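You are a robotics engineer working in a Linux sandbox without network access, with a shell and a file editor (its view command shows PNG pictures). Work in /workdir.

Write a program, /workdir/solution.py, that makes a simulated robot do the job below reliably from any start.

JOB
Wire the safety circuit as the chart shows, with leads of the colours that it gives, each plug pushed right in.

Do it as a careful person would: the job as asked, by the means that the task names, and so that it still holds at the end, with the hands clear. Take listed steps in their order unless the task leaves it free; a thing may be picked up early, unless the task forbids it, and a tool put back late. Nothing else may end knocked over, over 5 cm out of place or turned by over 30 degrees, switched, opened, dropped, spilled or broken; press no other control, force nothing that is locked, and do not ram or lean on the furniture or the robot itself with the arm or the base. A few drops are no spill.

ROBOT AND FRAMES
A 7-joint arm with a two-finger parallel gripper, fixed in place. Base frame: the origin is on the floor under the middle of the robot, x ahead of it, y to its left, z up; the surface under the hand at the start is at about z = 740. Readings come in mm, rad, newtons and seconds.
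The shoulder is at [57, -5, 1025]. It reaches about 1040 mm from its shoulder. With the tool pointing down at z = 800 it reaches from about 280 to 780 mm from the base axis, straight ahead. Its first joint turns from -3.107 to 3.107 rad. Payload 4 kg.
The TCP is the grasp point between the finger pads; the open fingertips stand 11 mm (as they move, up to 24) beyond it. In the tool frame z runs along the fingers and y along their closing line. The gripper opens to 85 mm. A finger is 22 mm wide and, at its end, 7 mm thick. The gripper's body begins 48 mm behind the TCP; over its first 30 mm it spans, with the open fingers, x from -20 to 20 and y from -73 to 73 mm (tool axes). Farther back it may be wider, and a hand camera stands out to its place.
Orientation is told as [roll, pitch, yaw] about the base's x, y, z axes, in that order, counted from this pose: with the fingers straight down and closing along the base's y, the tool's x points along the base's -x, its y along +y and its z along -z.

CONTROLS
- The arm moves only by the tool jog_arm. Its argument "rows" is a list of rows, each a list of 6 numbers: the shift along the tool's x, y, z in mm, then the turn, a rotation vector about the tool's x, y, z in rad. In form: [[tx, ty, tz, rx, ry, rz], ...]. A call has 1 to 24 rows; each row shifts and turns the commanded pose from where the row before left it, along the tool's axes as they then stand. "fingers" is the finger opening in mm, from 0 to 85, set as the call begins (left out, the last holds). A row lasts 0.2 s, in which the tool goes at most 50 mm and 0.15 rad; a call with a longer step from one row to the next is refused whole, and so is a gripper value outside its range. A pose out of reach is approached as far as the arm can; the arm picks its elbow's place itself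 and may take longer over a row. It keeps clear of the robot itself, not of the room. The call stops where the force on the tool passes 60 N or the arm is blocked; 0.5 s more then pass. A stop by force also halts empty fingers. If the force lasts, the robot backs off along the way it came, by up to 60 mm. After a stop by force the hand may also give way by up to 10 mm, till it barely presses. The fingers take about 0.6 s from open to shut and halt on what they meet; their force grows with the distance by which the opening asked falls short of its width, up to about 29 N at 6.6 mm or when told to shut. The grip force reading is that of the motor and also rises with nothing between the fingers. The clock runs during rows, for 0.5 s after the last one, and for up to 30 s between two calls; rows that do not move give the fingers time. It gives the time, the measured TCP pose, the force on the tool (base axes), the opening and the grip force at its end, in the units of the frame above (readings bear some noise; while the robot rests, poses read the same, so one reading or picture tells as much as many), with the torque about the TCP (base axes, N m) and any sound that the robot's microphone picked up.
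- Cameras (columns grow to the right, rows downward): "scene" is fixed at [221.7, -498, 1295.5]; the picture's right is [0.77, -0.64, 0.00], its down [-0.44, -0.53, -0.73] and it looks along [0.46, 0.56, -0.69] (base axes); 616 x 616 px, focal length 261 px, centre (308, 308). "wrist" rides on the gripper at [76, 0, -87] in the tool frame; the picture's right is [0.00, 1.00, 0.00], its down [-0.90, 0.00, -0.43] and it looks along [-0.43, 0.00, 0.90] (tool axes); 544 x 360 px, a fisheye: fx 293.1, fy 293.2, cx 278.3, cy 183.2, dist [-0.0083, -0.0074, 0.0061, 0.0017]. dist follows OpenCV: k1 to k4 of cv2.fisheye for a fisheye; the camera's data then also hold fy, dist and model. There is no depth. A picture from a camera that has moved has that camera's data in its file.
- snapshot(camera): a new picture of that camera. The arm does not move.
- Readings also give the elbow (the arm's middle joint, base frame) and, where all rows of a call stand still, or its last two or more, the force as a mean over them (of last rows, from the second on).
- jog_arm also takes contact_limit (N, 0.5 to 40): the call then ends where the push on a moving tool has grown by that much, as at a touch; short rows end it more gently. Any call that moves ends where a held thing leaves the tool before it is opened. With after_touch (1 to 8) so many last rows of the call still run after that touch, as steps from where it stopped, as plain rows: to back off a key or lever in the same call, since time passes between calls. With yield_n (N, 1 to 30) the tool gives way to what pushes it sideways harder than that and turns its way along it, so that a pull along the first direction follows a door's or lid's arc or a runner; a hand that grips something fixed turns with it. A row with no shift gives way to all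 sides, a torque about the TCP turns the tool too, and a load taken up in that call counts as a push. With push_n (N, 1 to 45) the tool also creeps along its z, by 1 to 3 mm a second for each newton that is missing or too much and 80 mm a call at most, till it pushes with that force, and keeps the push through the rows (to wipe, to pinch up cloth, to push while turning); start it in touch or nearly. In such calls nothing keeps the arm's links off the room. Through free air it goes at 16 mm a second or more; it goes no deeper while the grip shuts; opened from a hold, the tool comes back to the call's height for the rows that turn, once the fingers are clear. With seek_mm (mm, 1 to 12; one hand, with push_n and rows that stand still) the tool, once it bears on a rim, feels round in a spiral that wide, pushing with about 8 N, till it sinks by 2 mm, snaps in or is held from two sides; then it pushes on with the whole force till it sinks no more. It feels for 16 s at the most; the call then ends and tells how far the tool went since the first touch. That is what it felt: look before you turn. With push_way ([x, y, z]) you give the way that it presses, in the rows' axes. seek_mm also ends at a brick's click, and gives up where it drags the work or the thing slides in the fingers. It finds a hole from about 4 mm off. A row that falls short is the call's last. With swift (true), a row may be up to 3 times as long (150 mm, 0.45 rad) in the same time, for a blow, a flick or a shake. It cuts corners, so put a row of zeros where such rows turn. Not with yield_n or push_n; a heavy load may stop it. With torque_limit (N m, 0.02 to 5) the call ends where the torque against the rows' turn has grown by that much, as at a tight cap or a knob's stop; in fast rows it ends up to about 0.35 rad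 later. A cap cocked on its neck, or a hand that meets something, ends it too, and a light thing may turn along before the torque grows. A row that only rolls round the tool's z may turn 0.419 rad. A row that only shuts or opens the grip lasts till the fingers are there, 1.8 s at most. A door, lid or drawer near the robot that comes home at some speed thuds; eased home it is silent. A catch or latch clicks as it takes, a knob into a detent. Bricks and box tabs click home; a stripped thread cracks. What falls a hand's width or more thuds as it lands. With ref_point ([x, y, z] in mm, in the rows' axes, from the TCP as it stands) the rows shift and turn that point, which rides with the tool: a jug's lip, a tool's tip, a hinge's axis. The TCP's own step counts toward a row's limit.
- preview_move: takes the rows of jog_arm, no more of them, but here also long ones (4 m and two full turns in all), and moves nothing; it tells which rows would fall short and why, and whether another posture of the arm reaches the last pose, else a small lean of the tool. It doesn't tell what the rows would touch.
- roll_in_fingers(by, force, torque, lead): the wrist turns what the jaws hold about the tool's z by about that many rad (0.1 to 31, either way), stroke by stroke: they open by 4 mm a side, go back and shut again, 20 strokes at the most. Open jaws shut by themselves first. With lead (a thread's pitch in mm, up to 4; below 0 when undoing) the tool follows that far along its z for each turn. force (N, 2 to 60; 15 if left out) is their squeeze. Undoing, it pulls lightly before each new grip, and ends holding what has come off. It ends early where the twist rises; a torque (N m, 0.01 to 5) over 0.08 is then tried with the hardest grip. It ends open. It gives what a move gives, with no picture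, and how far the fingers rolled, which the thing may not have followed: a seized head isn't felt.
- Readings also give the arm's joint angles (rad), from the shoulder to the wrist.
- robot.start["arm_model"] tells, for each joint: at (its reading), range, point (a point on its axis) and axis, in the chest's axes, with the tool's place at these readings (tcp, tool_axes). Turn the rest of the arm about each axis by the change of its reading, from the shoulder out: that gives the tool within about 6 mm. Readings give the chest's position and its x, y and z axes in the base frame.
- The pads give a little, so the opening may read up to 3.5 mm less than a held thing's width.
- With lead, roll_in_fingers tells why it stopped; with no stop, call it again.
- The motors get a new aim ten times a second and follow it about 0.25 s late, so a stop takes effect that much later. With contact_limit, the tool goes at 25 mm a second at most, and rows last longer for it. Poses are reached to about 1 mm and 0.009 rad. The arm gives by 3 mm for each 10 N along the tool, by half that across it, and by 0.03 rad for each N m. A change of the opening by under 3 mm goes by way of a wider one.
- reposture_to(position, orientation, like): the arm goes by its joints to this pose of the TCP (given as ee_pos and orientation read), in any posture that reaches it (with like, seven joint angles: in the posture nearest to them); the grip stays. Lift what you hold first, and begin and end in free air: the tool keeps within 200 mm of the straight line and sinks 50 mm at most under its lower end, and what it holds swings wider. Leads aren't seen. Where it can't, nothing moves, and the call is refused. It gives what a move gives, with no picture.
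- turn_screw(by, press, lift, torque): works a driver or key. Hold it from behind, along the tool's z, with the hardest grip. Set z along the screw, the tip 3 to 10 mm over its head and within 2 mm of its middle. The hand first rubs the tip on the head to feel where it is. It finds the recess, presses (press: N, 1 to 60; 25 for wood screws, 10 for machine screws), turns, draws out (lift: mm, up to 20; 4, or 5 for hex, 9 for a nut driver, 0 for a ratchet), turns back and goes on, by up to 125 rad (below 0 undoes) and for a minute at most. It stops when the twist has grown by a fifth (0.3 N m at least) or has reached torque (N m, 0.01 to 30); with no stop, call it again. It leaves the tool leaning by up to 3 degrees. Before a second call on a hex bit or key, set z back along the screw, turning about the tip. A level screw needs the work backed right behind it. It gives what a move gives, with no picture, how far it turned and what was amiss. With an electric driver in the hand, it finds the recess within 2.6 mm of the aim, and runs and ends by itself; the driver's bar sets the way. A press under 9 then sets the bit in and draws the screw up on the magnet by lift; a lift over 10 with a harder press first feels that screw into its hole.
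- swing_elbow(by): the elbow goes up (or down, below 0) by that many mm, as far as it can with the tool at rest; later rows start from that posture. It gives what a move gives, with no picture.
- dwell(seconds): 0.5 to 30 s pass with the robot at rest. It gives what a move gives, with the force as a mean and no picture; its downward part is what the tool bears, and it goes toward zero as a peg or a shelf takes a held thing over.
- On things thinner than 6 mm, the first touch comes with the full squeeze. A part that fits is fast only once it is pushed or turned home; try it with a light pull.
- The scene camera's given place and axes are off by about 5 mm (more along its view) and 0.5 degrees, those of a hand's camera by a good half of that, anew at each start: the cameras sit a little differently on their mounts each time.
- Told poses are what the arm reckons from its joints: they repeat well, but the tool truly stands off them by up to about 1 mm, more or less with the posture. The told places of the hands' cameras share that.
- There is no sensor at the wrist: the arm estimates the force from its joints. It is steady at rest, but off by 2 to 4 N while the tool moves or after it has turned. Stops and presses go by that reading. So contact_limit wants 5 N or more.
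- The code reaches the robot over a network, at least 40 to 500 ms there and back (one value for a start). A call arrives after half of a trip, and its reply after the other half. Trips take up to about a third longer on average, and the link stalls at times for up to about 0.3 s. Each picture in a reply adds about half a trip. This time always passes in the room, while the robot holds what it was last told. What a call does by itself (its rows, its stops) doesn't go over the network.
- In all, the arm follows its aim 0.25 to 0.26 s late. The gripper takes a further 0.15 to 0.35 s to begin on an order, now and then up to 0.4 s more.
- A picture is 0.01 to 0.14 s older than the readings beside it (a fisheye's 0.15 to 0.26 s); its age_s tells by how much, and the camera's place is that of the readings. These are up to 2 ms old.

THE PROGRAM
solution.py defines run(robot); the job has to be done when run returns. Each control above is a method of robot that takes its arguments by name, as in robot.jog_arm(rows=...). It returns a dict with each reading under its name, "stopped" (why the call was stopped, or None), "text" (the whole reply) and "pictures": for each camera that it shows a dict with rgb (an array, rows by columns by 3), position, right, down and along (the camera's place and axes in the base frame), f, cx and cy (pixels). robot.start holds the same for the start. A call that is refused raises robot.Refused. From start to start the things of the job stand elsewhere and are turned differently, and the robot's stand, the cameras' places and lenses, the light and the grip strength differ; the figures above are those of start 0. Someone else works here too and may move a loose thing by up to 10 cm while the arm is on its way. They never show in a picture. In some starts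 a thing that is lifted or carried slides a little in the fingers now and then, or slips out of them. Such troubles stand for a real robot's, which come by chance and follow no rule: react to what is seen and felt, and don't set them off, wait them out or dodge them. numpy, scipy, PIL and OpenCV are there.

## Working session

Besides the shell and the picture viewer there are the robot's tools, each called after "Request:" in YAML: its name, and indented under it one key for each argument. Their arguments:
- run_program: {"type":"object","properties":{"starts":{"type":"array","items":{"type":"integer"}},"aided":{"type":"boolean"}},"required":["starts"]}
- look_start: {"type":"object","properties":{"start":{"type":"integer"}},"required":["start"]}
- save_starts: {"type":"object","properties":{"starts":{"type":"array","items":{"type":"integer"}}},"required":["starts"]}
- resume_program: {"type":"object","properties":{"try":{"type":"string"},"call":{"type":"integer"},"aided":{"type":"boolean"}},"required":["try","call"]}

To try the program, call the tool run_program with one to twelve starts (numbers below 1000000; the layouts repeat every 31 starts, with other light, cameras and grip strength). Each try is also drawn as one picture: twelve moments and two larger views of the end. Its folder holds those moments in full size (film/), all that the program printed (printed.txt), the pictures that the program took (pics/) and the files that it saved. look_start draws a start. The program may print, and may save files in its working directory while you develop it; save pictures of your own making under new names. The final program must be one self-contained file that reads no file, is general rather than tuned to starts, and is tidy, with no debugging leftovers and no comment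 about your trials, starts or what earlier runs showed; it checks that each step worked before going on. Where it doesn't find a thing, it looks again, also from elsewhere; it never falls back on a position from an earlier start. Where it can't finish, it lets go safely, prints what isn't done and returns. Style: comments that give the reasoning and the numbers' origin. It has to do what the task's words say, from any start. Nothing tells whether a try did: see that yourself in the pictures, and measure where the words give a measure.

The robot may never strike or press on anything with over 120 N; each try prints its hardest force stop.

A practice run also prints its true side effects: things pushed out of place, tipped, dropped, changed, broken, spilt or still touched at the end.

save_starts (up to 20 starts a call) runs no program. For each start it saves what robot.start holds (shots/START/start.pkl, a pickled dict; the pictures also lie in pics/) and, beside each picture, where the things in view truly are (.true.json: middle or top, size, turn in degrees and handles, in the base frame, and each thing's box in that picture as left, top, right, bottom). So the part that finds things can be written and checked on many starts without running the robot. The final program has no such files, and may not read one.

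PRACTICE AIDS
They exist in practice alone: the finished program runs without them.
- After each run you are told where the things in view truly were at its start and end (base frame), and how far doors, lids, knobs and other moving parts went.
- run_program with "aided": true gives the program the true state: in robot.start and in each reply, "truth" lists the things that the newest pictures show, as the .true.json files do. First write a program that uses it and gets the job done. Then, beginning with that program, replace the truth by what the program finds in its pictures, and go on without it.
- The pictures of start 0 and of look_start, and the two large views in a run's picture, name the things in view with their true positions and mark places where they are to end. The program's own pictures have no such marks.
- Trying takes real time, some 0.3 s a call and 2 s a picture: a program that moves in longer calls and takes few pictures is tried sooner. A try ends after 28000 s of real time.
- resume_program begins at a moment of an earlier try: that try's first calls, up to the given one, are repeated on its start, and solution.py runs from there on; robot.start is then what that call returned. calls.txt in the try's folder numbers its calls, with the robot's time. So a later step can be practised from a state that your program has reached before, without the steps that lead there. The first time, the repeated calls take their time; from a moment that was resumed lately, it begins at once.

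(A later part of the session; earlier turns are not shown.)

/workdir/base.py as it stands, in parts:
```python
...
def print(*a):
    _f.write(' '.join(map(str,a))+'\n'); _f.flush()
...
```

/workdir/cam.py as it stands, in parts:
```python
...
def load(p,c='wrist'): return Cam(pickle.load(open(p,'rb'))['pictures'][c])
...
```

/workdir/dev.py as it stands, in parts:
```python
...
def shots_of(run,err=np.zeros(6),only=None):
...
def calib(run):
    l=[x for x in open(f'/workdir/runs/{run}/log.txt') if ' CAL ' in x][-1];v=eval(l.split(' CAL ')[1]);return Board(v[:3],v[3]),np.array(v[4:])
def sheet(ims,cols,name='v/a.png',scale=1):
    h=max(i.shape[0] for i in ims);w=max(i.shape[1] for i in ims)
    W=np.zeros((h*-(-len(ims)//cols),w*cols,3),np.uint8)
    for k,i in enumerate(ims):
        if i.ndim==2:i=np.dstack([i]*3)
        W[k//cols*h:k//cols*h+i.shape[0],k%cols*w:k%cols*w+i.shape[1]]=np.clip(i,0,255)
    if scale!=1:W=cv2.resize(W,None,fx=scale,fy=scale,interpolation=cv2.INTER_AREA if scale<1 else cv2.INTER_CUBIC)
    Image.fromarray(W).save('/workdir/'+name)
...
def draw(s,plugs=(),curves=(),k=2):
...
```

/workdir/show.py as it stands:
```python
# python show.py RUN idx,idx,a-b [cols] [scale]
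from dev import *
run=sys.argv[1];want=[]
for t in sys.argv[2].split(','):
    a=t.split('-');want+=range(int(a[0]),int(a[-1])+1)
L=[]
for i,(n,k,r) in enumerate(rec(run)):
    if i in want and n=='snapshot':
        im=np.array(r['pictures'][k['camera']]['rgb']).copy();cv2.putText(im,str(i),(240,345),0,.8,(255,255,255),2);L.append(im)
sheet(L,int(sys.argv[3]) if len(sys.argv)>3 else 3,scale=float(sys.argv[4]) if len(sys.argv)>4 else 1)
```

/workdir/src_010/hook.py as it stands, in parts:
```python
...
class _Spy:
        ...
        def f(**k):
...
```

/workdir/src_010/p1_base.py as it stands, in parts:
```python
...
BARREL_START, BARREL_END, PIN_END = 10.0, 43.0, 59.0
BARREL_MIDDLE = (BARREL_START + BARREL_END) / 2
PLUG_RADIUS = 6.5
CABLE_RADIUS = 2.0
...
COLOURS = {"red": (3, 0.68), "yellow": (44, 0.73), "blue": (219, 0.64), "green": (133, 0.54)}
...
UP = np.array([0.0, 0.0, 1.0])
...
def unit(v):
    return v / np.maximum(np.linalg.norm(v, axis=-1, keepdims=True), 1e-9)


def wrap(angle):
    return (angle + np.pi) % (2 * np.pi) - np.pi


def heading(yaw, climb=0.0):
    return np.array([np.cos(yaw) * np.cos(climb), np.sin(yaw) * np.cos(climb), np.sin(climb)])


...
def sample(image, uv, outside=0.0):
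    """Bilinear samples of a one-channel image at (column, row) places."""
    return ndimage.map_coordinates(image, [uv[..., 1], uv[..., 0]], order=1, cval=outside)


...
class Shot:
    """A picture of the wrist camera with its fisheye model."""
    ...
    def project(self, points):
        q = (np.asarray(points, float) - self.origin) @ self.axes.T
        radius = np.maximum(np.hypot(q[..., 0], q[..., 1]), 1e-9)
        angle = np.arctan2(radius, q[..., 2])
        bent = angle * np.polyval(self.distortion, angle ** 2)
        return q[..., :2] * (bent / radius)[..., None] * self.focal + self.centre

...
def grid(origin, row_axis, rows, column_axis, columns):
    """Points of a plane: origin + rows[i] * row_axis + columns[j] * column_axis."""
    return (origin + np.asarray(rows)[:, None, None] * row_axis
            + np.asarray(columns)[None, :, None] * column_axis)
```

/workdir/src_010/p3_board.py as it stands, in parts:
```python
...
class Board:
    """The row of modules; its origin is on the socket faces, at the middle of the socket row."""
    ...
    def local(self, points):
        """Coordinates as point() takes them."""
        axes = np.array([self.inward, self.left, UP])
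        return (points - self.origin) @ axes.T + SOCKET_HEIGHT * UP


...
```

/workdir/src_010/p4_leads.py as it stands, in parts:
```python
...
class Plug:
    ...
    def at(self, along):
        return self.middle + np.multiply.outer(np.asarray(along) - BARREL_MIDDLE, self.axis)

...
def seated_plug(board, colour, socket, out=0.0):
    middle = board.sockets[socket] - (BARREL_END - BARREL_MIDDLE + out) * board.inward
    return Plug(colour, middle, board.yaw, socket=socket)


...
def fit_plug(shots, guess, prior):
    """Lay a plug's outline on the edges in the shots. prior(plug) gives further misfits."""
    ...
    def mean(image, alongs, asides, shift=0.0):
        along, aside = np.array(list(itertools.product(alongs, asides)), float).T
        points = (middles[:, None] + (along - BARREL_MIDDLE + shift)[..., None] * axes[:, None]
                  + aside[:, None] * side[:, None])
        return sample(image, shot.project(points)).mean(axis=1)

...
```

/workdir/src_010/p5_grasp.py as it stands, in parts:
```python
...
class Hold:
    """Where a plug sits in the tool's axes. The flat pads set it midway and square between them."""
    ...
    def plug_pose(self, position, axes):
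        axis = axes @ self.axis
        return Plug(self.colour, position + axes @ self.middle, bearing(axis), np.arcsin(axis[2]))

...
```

```bash
cd /workdir && python show.py 011_start6 139,151,162,277,283,308,314,653,665 3 1; awk -F'[][ ]' '($2>=155 && $2<=160) || ($2>=178 && $2<=183)|| ($2>=294 && $2<=299)' runs/011_start6/log.txt | cut -c1-200
python - <<'EOF'
import glob,re,numpy as np
A=[]
for d in sorted(glob.glob('runs/009*')+glob.glob('runs/01*')):
    L=[l for l in open(d+'/log.txt') if 'SEATED' in l]
    first={};out=[]
    for l in L:
        s=int(l.split()[4]);o=-eval(re.search(r'\d (\[.*?\])',l.split('SEATED')[1])[1])[0]
        if s not in first or first[s]>2.5: first[s]=o
        else: out.append((s,o))
    m=np.median(list(first.values()));f=np.array(list(first.values()))-m;g=np.array([o for s,o in out])-m;h=np.array([o-first[s] for s,o in out])
    print(d[5:],'median %.2f first %.1f..%.1f  final-median %.1f..%.1f  final-first %.1f..%.1f'%(m,f.min(),f.max(),g.min(),g.max(),h.min(),h.max()))
EOF
```

```text
[155 265]   . jog 2 {'fingers': 0} [543.5, 201.1, 776.5] [-0.005, 0.003, 2.784] F [-0.7, -0.9, 0.4] g 3.6 j7 -0.19  
[155 265] CLOSED [-0.1, -0.02, 0.12] gap 3.6 F [-0.7, -0.9, 0.4]
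[156 268]   . jog 14 {'contact_limit': 9} [541.6, 199.1, 806.3] [-0.005, 0.017, 2.782] F [3.8, 0.3, -1.3] g 3.6 j7 -0.22  stopped in row 4: the force on the tool changed by as much as was asked; the c
[157 270]   . jog 5 {'contact_limit': 9} [542.7, 198.7, 764.7] [-0.009, 0.023, 2.78] F [4.5, -0.2, 1.5] g 3.6 j7 -0.18  
[158 272]   . jog 2 {'fingers': 13.6} [543.5, 198.2, 765.0] [-0.009, 0.024, 2.78] F [-0.6, 0.3, -1.2] g 13.6 j7 -0.18  
[159 274]   . jog 6  [542.3, 197.9, 839.8] [-0.009, 0.016, 2.78] F [-0.4, -0.9, -1.0] g 13.6 j7 -0.26  
[159 274] SETBACK the plug had to be pulled clear first
[160 276]   . jog 2 {'fingers': 23.6} [542.4, 198.0, 839.8] [-0.009, 0.016, 2.78] F [-0.4, -0.7, -0.9] g 23.7 j7 -0.26  
[178 302]   . jog 2 {'fingers': 0} [550.5, 196.7, 778.6] [0.0, 0.0, 2.672] F [-0.1, -0.1, -0.8] g 3.6 j7 -0.33  
[178 302] CLOSED [0.33, -0.27, 0.22] gap 3.6 F [-0.1, -0.1, -0.8]
[179 304]   . jog 14 {'contact_limit': 9} [551.6, 196.2, 808.1] [0.003, 0.005, 2.67] F [4.1, -0.8, -2.0] g 3.6 j7 -0.35  stopped in row 3: the force on the tool changed by as much as was asked; the co
[180 307]   . jog 5 {'contact_limit': 9} [552.3, 196.4, 765.2] [0.0, 0.01, 2.669] F [3.0, -1.4, 2.4] g 3.6 j7 -0.32  
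[181 309]   . jog 2 {'fingers': 13.6} [552.6, 196.6, 766.2] [0.0, 0.01, 2.669] F [-0.7, -0.6, -1.0] g 13.6 j7 -0.32  
[182 311]   . jog 6  [550.5, 197.9, 839.9] [0.002, 0.003, 2.669] F [-0.3, -1.7, -0.7] g 13.6 j7 -0.39  
[182 311] SETBACK the plug had to be pulled clear first
[183 312]   . jog 2 {'fingers': 23.6} [550.5, 197.8, 839.8] [0.002, 0.002, 2.669] F [-0.5, -1.3, -0.9] g 23.7 j7 -0.39  
[294 489]   . jog 2 {'fingers': 0} [475.0, 295.9, 763.9] [0.004, -0.003, 3.016] F [-1.3, 0.1, 3.9] g 2.8 j7 -0.42  
[294 489] CLOSED [0.1, 0.78, 1.52] gap 2.8 F [-1.3, 0.1, 3.9]
[295 492]   . jog 7 {'contact_limit': 9} [466.4, 289.3, 792.8] [0.007, 0.009, 3.086] F [2.6, 0.2, 0.2] g 2.8 j7 -0.37  stopped in row 6: the force on the tool changed by as much as was asked; the comm
[296 494]   . jog 3 {'contact_limit': 9} [467.8, 289.0, 764.4] [0.006, 0.012, 3.082] F [3.5, -0.5, 0.2] g 2.8 j7 -0.36  
[297 496]   . jog 2 {'fingers': 12.8} [468.4, 288.7, 764.5] [0.006, 0.012, 3.082] F [-0.8, 0.2, -1.6] g 12.7 j7 -0.36  
[298 498]   . jog 6  [467.2, 288.6, 838.7] [0.003, 0.003, 3.082] F [-0.1, -0.6, -0.5] g 12.7 j7 -0.41  
[298 498] SETBACK the plug had to be pulled clear first
[299 499]   . jog 2 {'fingers': 22.7} [467.2, 288.7, 838.6] [0.003, 0.003, 3.082] F [0.2, -0.6, -0.4] g 22.8 j7 -0.41  
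009_start0 median 0.70 first -1.1..0.7  final-median -0.9..0.4  final-first -1.1..1.3
009_start1 median -0.07 first -0.3..0.7  final-median -0.5..1.3  final-first -0.3..1.6
009_start10 median 0.07 first -0.6..1.1  final-median -1.6..0.9  final-first -2.3..1.0
009_start2 median 0.09 first -0.5..0.3  final-median -0.5..0.3  final-first -0.2..0.1
009_start3 median 0.04 first -0.6..1.0  final-median -0.5..1.1  final-first -0.3..1.0
009_start4 median -0.29 first -1.0..0.7  final-median -1.0..0.9  final-first -0.7..1.5
009_start5 median 0.20 first -0.7..0.9  final-median -0.8..1.1  final-first -0.9..1.0
009_start9 median 0.68 first -1.1..0.4  final-median -1.0..0.6  final-first -0.9..1.1
010_start31003 median 0.03 first -0.4..1.0  final-median -0.6..1.2  final-first -1.6..1.0
010_start3109 median 0.46 first -0.7..0.5  final-median -0.9..0.7  final-first -0.7..0.8
010_start37 median -0.38 first -0.3..0.4  final-median -0.3..1.3  final-first -0.5..1.6
010_start38 median 0.37 first -0.6..0.9  final-median -0.6..0.8  final-first -0.4..0.8
010_start39 median 0.40 first -0.5..0.8  final-median -0.7..0.8  final-first -0.7..0.9
010_start42 median -0.21 first -1.4..0.3  final-median -0.7..0.8  final-first -0.3..2.1
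010_start43 median 0.16 first -0.4..0.9  final-median -0.2..1.0  final-first -0.3..1.2
010_start44 median 0.46 first -0.9..0.6  final-median -0.7..0.5  final-first -1.1..0.8
010_start45 median 0.32 first -0.8..0.4  final-median -0.6..1.0  final-first -0.5..1.6
010_start46 median 0.54 first -1.0..0.6  final-median -0.6..0.7  final-first -0.9..1.0
011_start0 median 0.72 first -1.1..0.4  final-median -1.1..0.4  final-first -0.3..1.2
011_start1 median -0.07 first -0.4..0.8  final-median -0.6..0.8  final-first -1.1..0.7
011_start2 median 0.15 first -0.4..1.1  final-median -0.6..0.5  final-first -0.3..0.3
011_start3 median -0.08 first -0.7..0.4  final-median -0.5..0.9  final-first -0.5..1.5
011_start4 median -0.28 first -0.8..0.9  final-median -0.5..1.1  final-first -0.4..1.4
011_start5 median 0.46 first -0.8..0.8  final-median -0.9..0.6  final-first -0.9..1.1
011_start6 median 0.05 first -0.8..0.2  final-median -0.9..2.3  final-first -0.5..2.7
011_start7 median 0.17 first -0.4..1.1  final-median -0.3..1.1  final-first -0.3..1.2
011_start8 median 0.10 first -0.5..1.1  final-median -0.2..1.1  final-first -0.4..1.3
011_start9 median 0.61 first -1.2..0.3  final-median -1.0..2.8  final-first -0.7..2.7
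```

View /workdir/v/a.png

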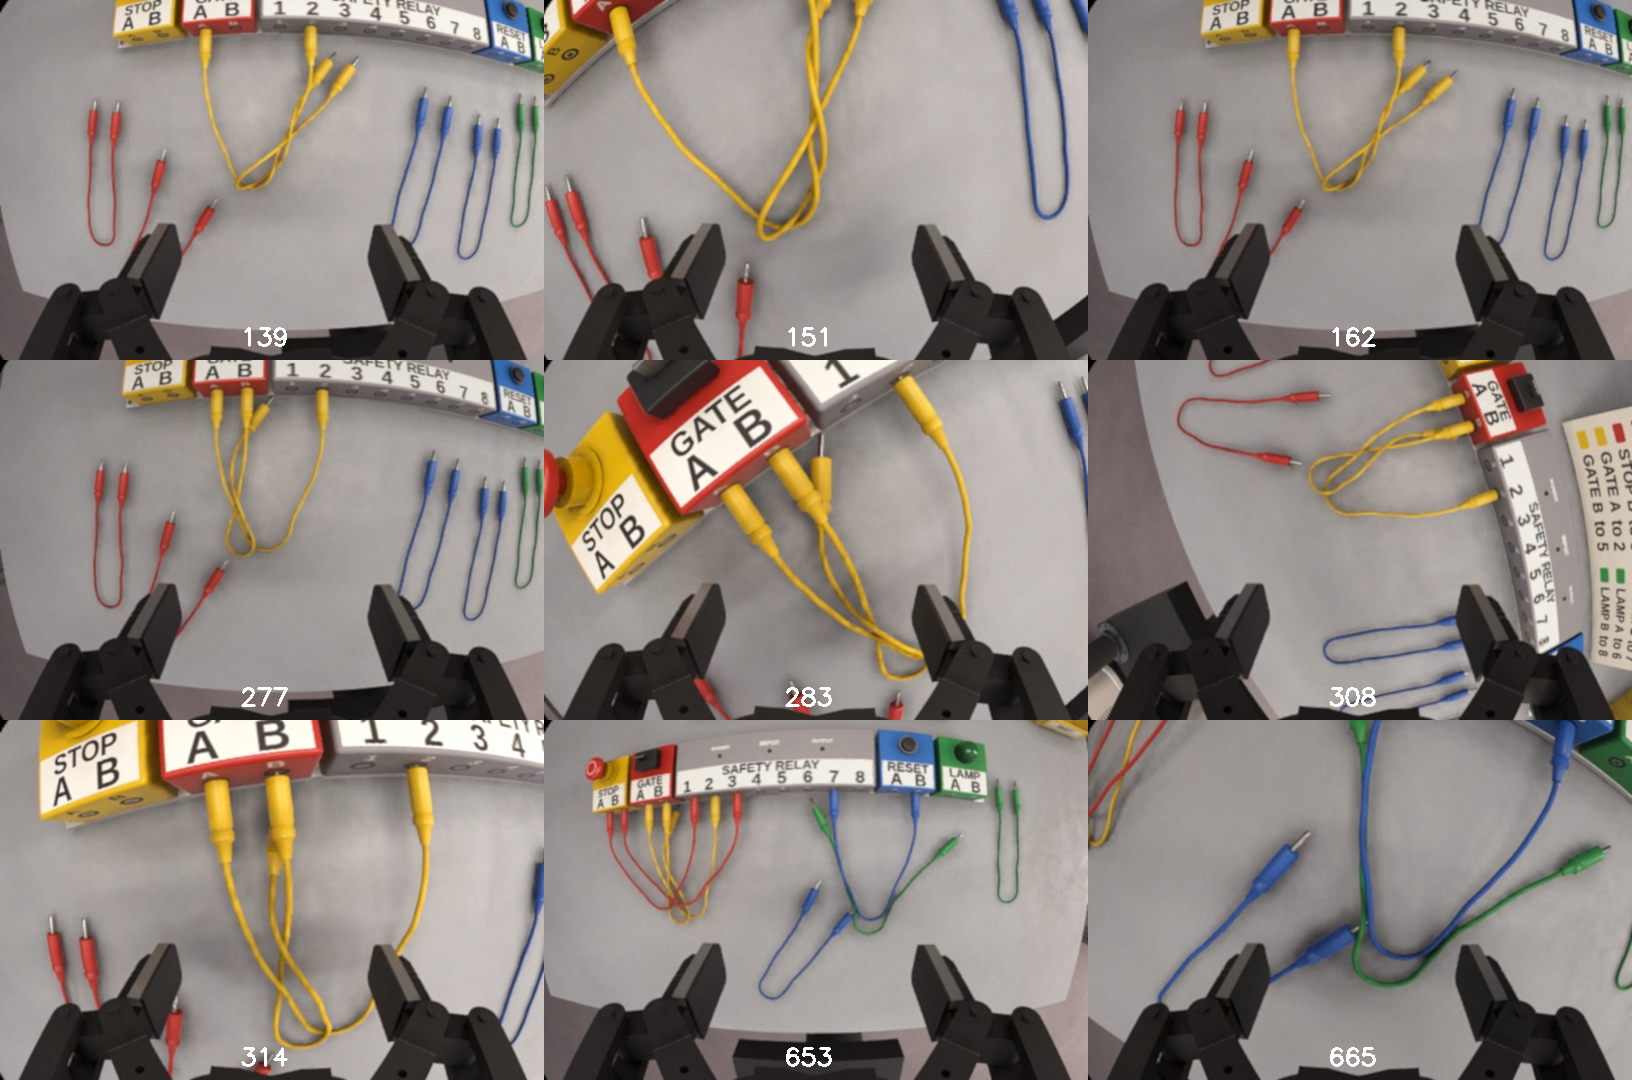

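```bash
cd /workdir
cat > t6.py <<'EOF'
from dev import *
D=pickle.load(open('inhand_009_011.pkl','rb'))
L=[]
for run,i,a,col,e,t in D:
    if (run,i) not in (('011_start2',213),('009_start3',280),('009_start2',366),('011_start7',444)): continue
    s=Shot(*a);p,A=s.tool;exp=Plug(col,e[:3],e[3]);tr=Plug(col,t[:3],t[3],t[4])
    def fit(guess):
        def prior(plug):
            return np.r_[(plug.middle - guess.middle) @ A / [3, 0.5, 1],(plug.axis - guess.axis) @ A / [0.05, 0.02, 0.05]]
        return fit_plug([s], guess, prior)
    print(run,i,'true tip',np.round(tr.at(59)-exp.at(59),1),'support at truth',fit(tr).support)
    F=[]
    for sl in (-5,0,5):
        for c in (-.3,-.15,0,.15,.3,.45):
            f=fit(Plug(col,exp.middle+sl*exp.axis,exp.yaw,c));F.append(f);print('  ',sl,c,np.round(f.at(59)-exp.at(59),1),round(np.degrees(f.climb)),round(f.support,2))
    L+=[draw(s,[q],k=5)[140*5:290*5,245*5:315*5] for q in (exp,tr)]
sheet(L,8,scale=.6)
EOF
python t6.py | awk '$NF>0.62 || /true/'
```

```text
009_start2 366 true tip [ 3.8 -0.2 -0.1] support at truth 0.7919505
   -5 -0.15 [ 2.4 -0.5 -4.1] -4 0.8
   -5 0 [ 2.6 -0.2  0.2] 2 0.76
   -5 0.15 [ 2.8 -0.6  3.9] 6 0.75
   0 -0.3 [  1.7  -0.3 -10.3] -14 0.78
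   0 -0.15 [ 2.4 -0.3 -4. ] -4 0.8
   0 0 [ 2.8 -0.3 -0.4] 1 0.74
   0 0.15 [ 3.1 -0.5  2.8] 5 0.79
   5 -0.3 [  1.6  -0.2 -11.5] -16 0.76
   5 -0.15 [ 2.4 -0.3 -4. ] -4 0.79
   5 0 [ 2.7 -0.4 -0.4] 1 0.79
   5 0.15 [ 2.8 -0.4  3.9] 8 0.65
009_start3 280 true tip [-0.6 -0.6  3.3] support at truth 0.8606671
   -5 -0.3 [-1.8 -0.9 -8.5] -15 0.68
   -5 -0.15 [-2.  -0.4 -0.3] 5 0.93
   -5 0 [-1.8 -0.3  2.6] 9 0.86
   -5 0.15 [-1.6 -0.3  4.9] 11 0.86
   -5 0.3 [-1.3  0.   7. ] 13 0.84
   0 -0.15 [-2.  -0.5 -0.4] 4 0.84
   0 0 [-1.9 -0.4  2.4] 8 0.86
   0 0.15 [-1.6 -0.4  4.7] 11 0.86
   0 0.3 [-1.2 -0.1  6.6] 13 0.8
   0 0.45 [-1.   0.   9.1] 15 0.71
   5 -0.15 [ 2.4 -0.  -5. ] -7 0.69
   5 0 [ 1.4 -0.2 -1.1] 0 0.76
   5 0.15 [ 0.1 -0.4  3.8] 8 0.67
   5 0.45 [-2.5 -0.1 13.8] 28 0.77
011_start2 213 true tip [-1.7  3.   7.5] support at truth 0.765202
   -5 0 [-1.3 -0.3 -0.3] 1 0.67
   -5 0.15 [-1.9  0.   7.6] 17 0.67
   -5 0.3 [-2.1 -0.1  9.9] 21 0.71
   0 -0.3 [-1.9 -0.2 -9. ] -15 0.64
   0 0.15 [-2.2 -0.   8.5] 19 0.72
   0 0.3 [-2.3 -0.2 11.2] 23 0.85
   5 0.3 [-2.1 -0.1  9.7] 21 0.77
011_start7 444 true tip [ 1.3 -0.1 -2.6] support at truth 0.7969222
   -5 -0.3 [-1.5 -0.1 -9.2] -14 0.74
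   -5 -0.15 [-1.2 -0.1 -6.3] -8 0.79
   -5 0 [-1.1 -0.  -1.3] 0 0.77
   -5 0.15 [-1.2  0.   2.9] 6 0.76
   -5 0.3 [-1.6  0.3  7.1] 13 0.71
   0 -0.3 [-1.6 -0.1 -9.6] -14 0.74
   0 -0.15 [-1.2 -0.  -6.7] -9 0.81
   0 0 [-1.1 -0.  -2. ] -1 0.8
   0 0.15 [-1.2 -0.   2. ] 5 0.76
   0 0.3 [-2.   0.3  6.9] 14 0.73
   0 0.45 [-3.1 -0.1 12. ] 24 0.64
   5 0.3 [-2.1 -0.1  6.3] 16 0.73
   5 0.45 [-3.3 -0.2 11.6] 25 0.7
```

View /workdir/v/a.png

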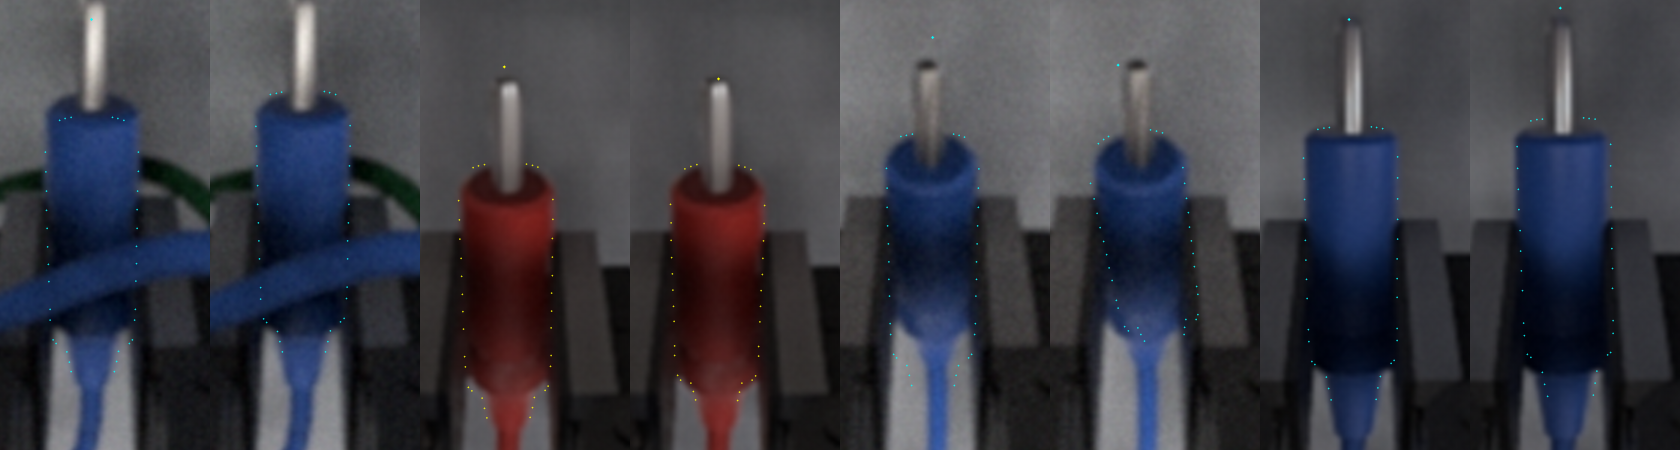

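```bash
cd /workdir && cat > t6.py <<'EOF'
from dev import *
import time
D=sum((pickle.load(open(f,'rb')) for f in sorted(glob.glob('inhand_*.pkl'))),[])
def silhouette(plug, eye, rays):
    """The share of each ray from eye that ends on the plug's coloured parts."""
    def meets(first, last, radii):
        along = np.clip(nearest, first, last)
        off = np.linalg.norm(start + ((along - start @ axis) / slope)[:, None] * rays - along[:, None] * axis, axis=1)
        return np.clip(0.5 + np.interp(along, [first, last], radii) - off, 0, 1)
    axis, start = plug.axis, eye - plug.at(0)
    slope = rays @ axis
    nearest = (start @ axis - slope * (rays @ start)) / (1 - slope ** 2)
    body = np.max([meets(-30, 0, [CABLE_RADIUS] * 2), meets(0, BARREL_START, [3.1, 4.7]), meets(BARREL_START, BARREL_END, [PLUG_RADIUS] * 2)], axis=0)
    return body * (1 - meets(BARREL_END, PIN_END, [2, 2]) * (slope < 0))
def est(s,exp,pivot):
    pts=grid(exp.at(0),exp.axis,np.arange(-14,58,.6),heading(exp.yaw+np.pi/2),np.arange(-8,8.1,.8)).reshape(-1,3)
    uv=s.project(pts);own=sample(s.cover[exp.colour],uv);w=np.clip((sample(s.value,uv)-25)/25,0,1);rays=unit(pts-s.origin)
    def posed(x):
        sl,cl,dz,dy=x
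        return Plug(exp.colour,exp.at(pivot)+(BARREL_MIDDLE-pivot+sl)*heading(exp.yaw,cl)+dz*UP+dy*heading(exp.yaw+np.pi/2),exp.yaw,cl)
    def cost(x):
        return np.sum(w*(silhouette(posed(x),s.origin,rays)-own)**2)+PZ*x[2]**2
    x=min((np.array([a,b,0,0]) for a in range(-12,13,3) for b in np.arange(-.6,.8,.15)),key=cost);c0=cost(np.zeros(4))
    from scipy.optimize import minimize
    r=minimize(cost,x,method='Nelder-Mead',options=dict(initial_simplex=x+np.vstack([np.zeros(4),np.diag([1.5,.08,1,.5])]),maxfev=150))
    return posed(r.x),r.fun,c0
PZ=float(sys.argv[1])
def one(k):
    run,i,a,col,e,t=D[k]
    if abs(t[3])>2: return None
    s=Shot(*a);exp=Hold(Plug(col,e[:3],e[3]),*s.tool).plug_pose(*s.tool);tr=Plug(col,t[:3],0,t[4])
    t0=time.time();f,c,c0=est(s,exp,24)
    return [k,*(f.at(59)-tr.at(59))[[0,2]],np.degrees(f.climb-tr.climb),(f.middle-tr.middle)[2],*(exp.at(59)-tr.at(59))[[0,2]],np.degrees(tr.climb),c,c0,time.time()-t0]
from multiprocessing import Pool
R=np.array([r for r in Pool(8).map(one,range(len(D))) if r]);np.set_printoptions(linewidth=200,suppress=True,precision=1)
print('k, tip dx dz, climb, mid dz | expected tip dx dz, true climb, cost, cost0, time');print(R.mean(0));print(R.std(0))
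for r in R:
    if abs(r[2]-np.median(R[:,2]))>3 or abs(r[6])>2.5 or abs(r[5])>2.5: print(D[int(r[0])][:2],D[int(r[0])][3],r[1:])
for run in sorted({d[0] for d in D}):
    m=[D[int(k)][0]==run for k in R[:,0]];print(run,R[m][:,1:5].mean(0),R[m][:,1:5].std(0))
for col in COLOURS:
    m=[D[int(k)][3]==col for k in R[:,0]];print(col,R[m][:,1:5].mean(0),R[m][:,1:5].std(0))
EOF
nproc; python t6.py 10
```

```text
2
k, tip dx dz, climb, mid dz | expected tip dx dz, true climb, cost, cost0, time
[91.6 -1.2 -1.4 -2.2 -0.1 -0.3 -0.3  0.4 29.1 46.7  0.5]
[53.4  0.5  1.2  1.7  0.6  0.5  0.9  1.6 12.2 20.2  0.1]
('009_start2', 128) yellow [-2.3 -4.9 -6.3 -1.4 -0.6 -2.5  2.  42.3 85.8  0.6]
('009_start2', 366) blue [ -0.8  -0.7  -1.2  -0.   -3.8   0.1   0.   90.1 173.3   0.6]
('009_start3', 280) red [ 0.1  1.4 -0.   1.4  0.6 -3.3  8.  43.7 67.7  0.4]
('009_start4', 266) green [-1.9  1.8  3.3 -0.1 -0.4 -0.   0.  43.1 66.5  0.5]
('011_start2', 213) blue [  1.4   3.   -1.9   4.    1.4  -7.5  19.   75.9 173.6   0.6]
('011_start4', 265) green [-1.7  1.7  3.2 -0.1 -0.8 -0.1  0.  38.5 56.8  0.6]
('011_start6', 267) yellow [ -2.7  -7.9 -12.   -1.2  -0.6  -1.    0.  107.8 148.9   0.4]
('011_start7', 444) blue [-2.  -3.4 -5.9 -0.1 -1.3  2.6 -4.  13.5 25.2  0.4]
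009_start0 [-1.3 -1.2 -3.   0.5] [0.3 0.8 1.3 0.2]
009_start1 [-1.3 -2.4 -2.6 -0.9] [0.6 0.6 1.  0.4]
009_start10 [-0.9 -1.3 -2.  -0.1] [0.4 0.7 1.1 0.3]
009_start2 [-1.4 -2.2 -2.6 -0.8] [0.4 1.1 1.7 0.4]
009_start3 [-1.2 -1.1 -1.8 -0.1] [0.5 1.1 1.2 0.7]
009_start4 [-1.2 -0.3 -0.3 -0.1] [0.5 1.2 1.9 0.2]
009_start5 [-0.6 -0.9 -2.1  0.2] [0.4 0.6 1.  0.4]
009_start9 [-1.1 -1.2 -2.4  0.1] [0.3 0.8 1.3 0.4]
011_start0 [-1.1 -0.9 -2.9  0.8] [0.3 0.9 1.1 0.4]
011_start1 [-1.5 -1.8 -2.3 -0.5] [0.4 0.7 1.  0.3]
011_start2 [-1.  -1.3 -2.6  0.1] [0.9 1.7 1.4 1.3]
011_start3 [-1.4 -1.8 -2.3 -0.5] [0.4 0.8 1.1 0.3]
011_start4 [-1.1 -0.5 -0.6 -0.1] [0.5 1.1 1.7 0.3]
011_start5 [-0.6 -1.  -1.7 -0. ] [0.5 0.8 1.  0.3]
011_start6 [-1.7 -2.7 -3.  -1. ] [0.4 2.  3.5 0.4]
011_start7 [-1.5 -1.7 -2.7 -0.2] [0.3 0.9 1.5 0.4]
011_start8 [-1.2 -1.7 -3.2  0.1] [0.2 0.8 0.9 0.4]
011_start9 [-1.1 -1.8 -3.1 -0.1] [0.2 0.4 0.4 0.3]
red [-1.2 -1.4 -2.  -0.2] [0.5 0.8 1.  0.6]
yellow [-1.1 -2.  -3.4 -0.1] [0.5 1.1 1.5 0.5]
blue [-1.3 -0.6 -1.  -0.1] [0.6 1.1 1.4 0.9]
green [-1.8  1.8  3.3 -0.1] [0.1 0.1 0.  0. ]
```

```bash
cd /workdir && cat > t7.py <<'EOF'
import sys;sys.argv=['',10]
exec(open('t6.py').read().split('def one')[0])
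L=[]
for k in (3,20,40,60,95,130,150,170):
    run,i,a,col,e,t=D[k];s=Shot(*a);exp=Hold(Plug(col,e[:3],e[3]),*s.tool).plug_pose(*s.tool);tr=Plug(col,t[:3]*[1,0,1]+exp.middle*[0,1,0],0,t[4])
    pts=grid(exp.at(0),-exp.axis,np.arange(-66,16,.15),heading(exp.yaw+np.pi/2),np.arange(-8,8.1,.15));uv=s.project(pts)
    own=sample(s.cover[col],uv);m=silhouette(tr,s.origin,unit(pts.reshape(-1,3)-s.origin)).reshape(own.shape)
    rgb=np.dstack([sample(s.rgb[...,c],uv) for c in range(3)])*1.5;o=np.dstack([own*255]*3);edge=np.abs(m-.5)<.08
    o[edge]=[255,0,0];L+=[rgb,o]
sheet(L,16)
EOF
python t7.py
```

```text
(no output)
```

View /workdir/v/a.png

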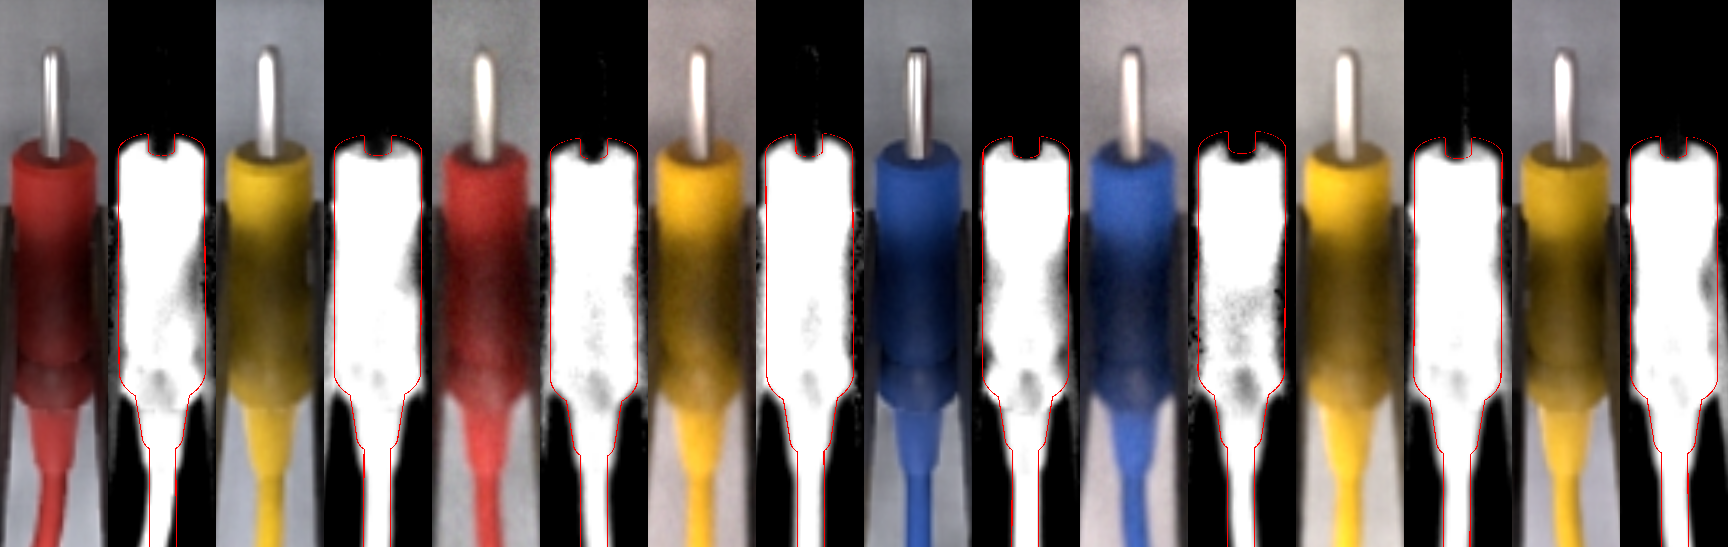

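```bash
cd /workdir && sed -i 's/meets(0, BARREL_START, \[3.1, 4.7\]), meets(BARREL_START, BARREL_END, \[PLUG_RADIUS\] \* 2)/meets(-2.5, BARREL_START, [3.1, 4.7]), meets(BARREL_START-1.5, BARREL_END-.5, [PLUG_RADIUS] * 2)/; s/meets(BARREL_END, PIN_END, \[2, 2\])/meets(BARREL_END-.5, PIN_END, [2.3, 2.3])/' t6.py && for z in 10 3; do python t6.py $z | grep -v "^0"; done
```

```text
k, tip dx dz, climb, mid dz | expected tip dx dz, true climb, cost, cost0, time
[91.6 -0.2  0.3  0.6 -0.1 -0.3 -0.3  0.4 32.2 39.3  0.4]
[53.4  0.5  1.1  1.5  0.7  0.5  0.9  1.6 12.6 22.4  0.1]
('009_start2', 128) yellow [-1.3 -3.3 -3.3 -1.4 -0.6 -2.5  2.  44.9 54.6  0.4]
('009_start2', 366) blue [  0.1   0.7   0.9   0.1  -3.8   0.1   0.   94.8 218.3   0.5]
('009_start3', 280) red [ 1.1  2.5  1.6  1.6  0.6 -3.3  8.  49.7 86.   0.4]
('011_start2', 213) blue [  2.3   2.9  -2.3   4.2   1.4  -7.5  19.   92.1 191.2   0.5]
('011_start6', 267) yellow [ -1.6  -6.5  -9.2  -1.3  -0.6  -1.    0.  108.8 124.2   0.6]
('011_start7', 444) blue [-0.9 -0.2 -0.2 -0.  -1.3  2.6 -4.  17.6 24.2  0.6]
red [-0.3  0.3  0.9 -0.2] [0.4 0.8 0.9 0.6]
yellow [-0.1 -0.3 -0.4 -0.1] [0.5 1.1 1.4 0.5]
blue [-0.4  0.9  1.7 -0. ] [0.6 0.9 1.1 0.9]
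green [-0.9  2.9  5.1 -0. ] [0.1 0.1 0.2 0. ]
k, tip dx dz, climb, mid dz | expected tip dx dz, true climb, cost, cost0, time
[91.6 -0.4 -0.   0.5 -0.3 -0.3 -0.3  0.4 32.  39.3  0.4]
[53.4  0.5  1.   1.5  0.6  0.5  0.9  1.6 12.6 22.4  0.1]
('009_start2', 128) yellow [-1.3 -3.3 -3.3 -1.4 -0.6 -2.5  2.  44.9 54.6  0.5]
('009_start2', 366) blue [  0.    0.8   1.5  -0.1  -3.8   0.1   0.   94.2 218.3   0.4]
('009_start3', 280) red [ 0.9  1.9  1.3  1.2  0.6 -3.3  8.  48.8 86.   0.5]
('011_start2', 213) blue [  2.    2.1  -2.6   3.5   1.4  -7.5  19.   90.4 191.2   0.5]
('011_start6', 267) yellow [ -1.5  -6.2  -8.5  -1.4  -0.6  -1.    0.  108.9 124.2   0.5]
('011_start7', 444) blue [-1.   0.8  1.7 -0.1 -1.3  2.6 -4.  18.  24.2  0.5]
red [-0.4 -0.   0.7 -0.4] [0.4 0.8 0.9 0.6]
yellow [-0.2 -0.5 -0.5 -0.2] [0.5 1.1 1.3 0.5]
blue [-0.5  0.6  1.6 -0.3] [0.6 0.8 1.1 0.8]
green [-1.1  2.4  4.9 -0.3] [0.  0.1 0.  0.1]
```

```bash
cd /workdir && cat > t8.py <<'EOF'
# data set of inspection pictures
from dev import *
import re
D=[]
for d in sorted(glob.glob('runs/009*')+glob.glob('runs/01[01]*')):
    run=d[5:];b,e=calib(run);I=[]
    for l in open(d+'/log.txt'):
        if 'SEATED' in l: I.append((int(l[1:].split()[0]),l.split()[3],int(l.split()[4])))
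    I=I[-16:]+[x for x in I if (run,x[0]) in (('011_start2',247),('010_start37',137))]
    S=shots_of(run,e,{i for i,_,_ in I})
    for i,col,k in I:
        s=S[i];T=[t for t in s.truth or [] if t['name']==col+' plug' and np.linalg.norm(np.array(t['centre'])-b.sockets[k])<25]
        face=644+50*round((b.origin[0]-644)/50);tr=face-14-T[0]['centre'][0] if T else np.nan
        data=dict(rgb=s.rgb.astype(np.uint8),f=s.focal[0],fy=s.focal[1],cx=s.centre[0],cy=s.centre[1],dist=list(s.distortion[:-1][::-1]))
        D.append((run,i,(data,(s.told_origin,s.told_axes),s.tool,e),col,k,(b.origin,b.yaw),tr))
pickle.dump(D,open('seated.pkl','wb'));print(len(D))
EOF
python t8.py; cat > t9.py <<'EOF'
from dev import *
D=pickle.load(open('seated.pkl','rb'))
def one(n):
    run,i,a,col,k,b,tr=D[n];shot=Shot(*a);board=Board(*b);home=seated_plug(board,col,k)
    def prior(plug):
        return np.r_[(board.local(plug.middle) - board.local(home.middle)) / [10, 1, 0.5], wrap(plug.yaw - board.yaw) / 0.03, plug.climb / 0.02]
    o=lambda f:(home.middle - f.middle) @ board.inward
    F=[fit_plug([shot], seated_plug(board, col, k, out), prior) for out in (0,4,8)]
    f=max(F,key=lambda f:f.support);g=fit_plug([shot],f,prior);h=fit_plug([shot],g,prior)
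    return [n,k,o(F[0]),o(f),o(g),o(h),f.support,h.support,tr]
from multiprocessing import Pool
R=np.array(Pool(2).map(one,range(len(D))));np.save('seated_fit.npy',R);np.set_printoptions(linewidth=200,suppress=True,precision=2)
ok=np.array([D[int(n)][0] not in('011_start6','011_start9','011_start2') for n in R[:,0]])&(R[:,5]<3)
print(R[ok].mean(0),R[ok].std(0),R[ok].max(0),R[ok].min(0),sep='\n')
for k in range(16): m=ok&(R[:,1]==k);print(k,R[m][:,2:8].mean(0),R[m][:,2:6].std(0))
for r in R:
    if r[5]>1.2 or r[7]<.7: print(D[int(r[0])][:2],r[1:])
EOF
time python t9.py
```

```text
450
[204.74   7.5   -0.08   0.28   0.02   0.01   0.99   0.98    nan]
[122.86   4.61   0.41   0.64   0.48   0.47   0.02   0.02    nan]
[433.    15.     1.19   1.76   1.31   1.32   1.     1.      nan]
[ 0.    0.   -1.28 -1.28 -1.29 -1.28  0.92  0.9    nan]
0 [0.06 0.35 0.06 0.06 0.99 0.98] [0.33 0.63 0.33 0.33]
1 [0.1  0.34 0.1  0.1  0.99 0.99] [0.33 0.6  0.33 0.33]
2 [-0.24 -0.19 -0.24 -0.24  0.96  0.96] [0.33 0.41 0.34 0.33]
3 [-0.16 -0.16 -0.16 -0.16  0.96  0.96] [0.32 0.32 0.32 0.32]
4 [-0.08  0.32 -0.08 -0.08  0.98  0.98] [0.25 0.64 0.25 0.25]
5 [-0.15  0.25 -0.1  -0.15  0.99  0.97] [0.3  0.5  0.35 0.3 ]
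6 [-0.1   0.46 -0.1  -0.1   0.99  0.97] [0.24 0.76 0.24 0.24]
7 [-0.03  0.39 -0.04 -0.03  0.99  0.98] [0.23 0.64 0.23 0.23]
8 [-0.26  0.22 -0.16 -0.16  0.99  0.97] [0.21 0.5  0.36 0.35]
9 [-0.04  0.25 -0.03 -0.03  1.    0.99] [0.22 0.49 0.22 0.22]
10 [-0.15  0.41 -0.13 -0.15  0.99  0.98] [0.18 0.75 0.18 0.18]
11 [-0.14  0.2  -0.14 -0.14  0.99  0.98] [0.2  0.62 0.2  0.2 ]
12 [0.41 0.67 0.67 0.67 0.98 0.98] [0.68 0.56 0.56 0.56]
13 [-0.19  0.7   0.58  0.58  0.97  0.98] [0.54 0.55 0.65 0.65]
14 [-0.03  0.19  0.13  0.13  0.99  0.99] [0.64 0.71 0.69 0.69]
15 [-0.33  0.17 -0.07 -0.07  0.99  0.98] [0.47 0.72 0.65 0.66]
('009_start1', 453) [13.   -0.74  1.25  1.23  1.23  0.94  0.94   nan]
('009_start5', 413) [13.   -0.2   1.25  1.24  1.25  1.    1.     nan]
('009_start9', 511) [15.    0.    1.23  1.24  1.24  1.    1.     nan]
('010_start37', 137) [8.   3.49 3.49 3.55 3.55 1.   1.    nan]
('010_start45', 457) [12.   -0.33  1.33  1.31  1.32  0.98  0.98   nan]
('011_start2', 247) [10.    1.96  7.26  5.47  4.41  0.53  0.44   nan]
('011_start6', 940) [3.   2.33 2.32 2.31 2.31 0.85 0.85 2.  ]
('011_start6', 942) [5.   1.84 1.84 1.89 1.9  1.   1.   1.  ]
('011_start6', 948) [10.    1.95  1.95  1.95  1.96  1.    1.     nan]
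('011_start7', 537) [13.   -0.43  1.26  1.24  1.23  0.98  0.98   nan]
real	0m54.151s
user	1m44.069s
sys	0m1.831s
```

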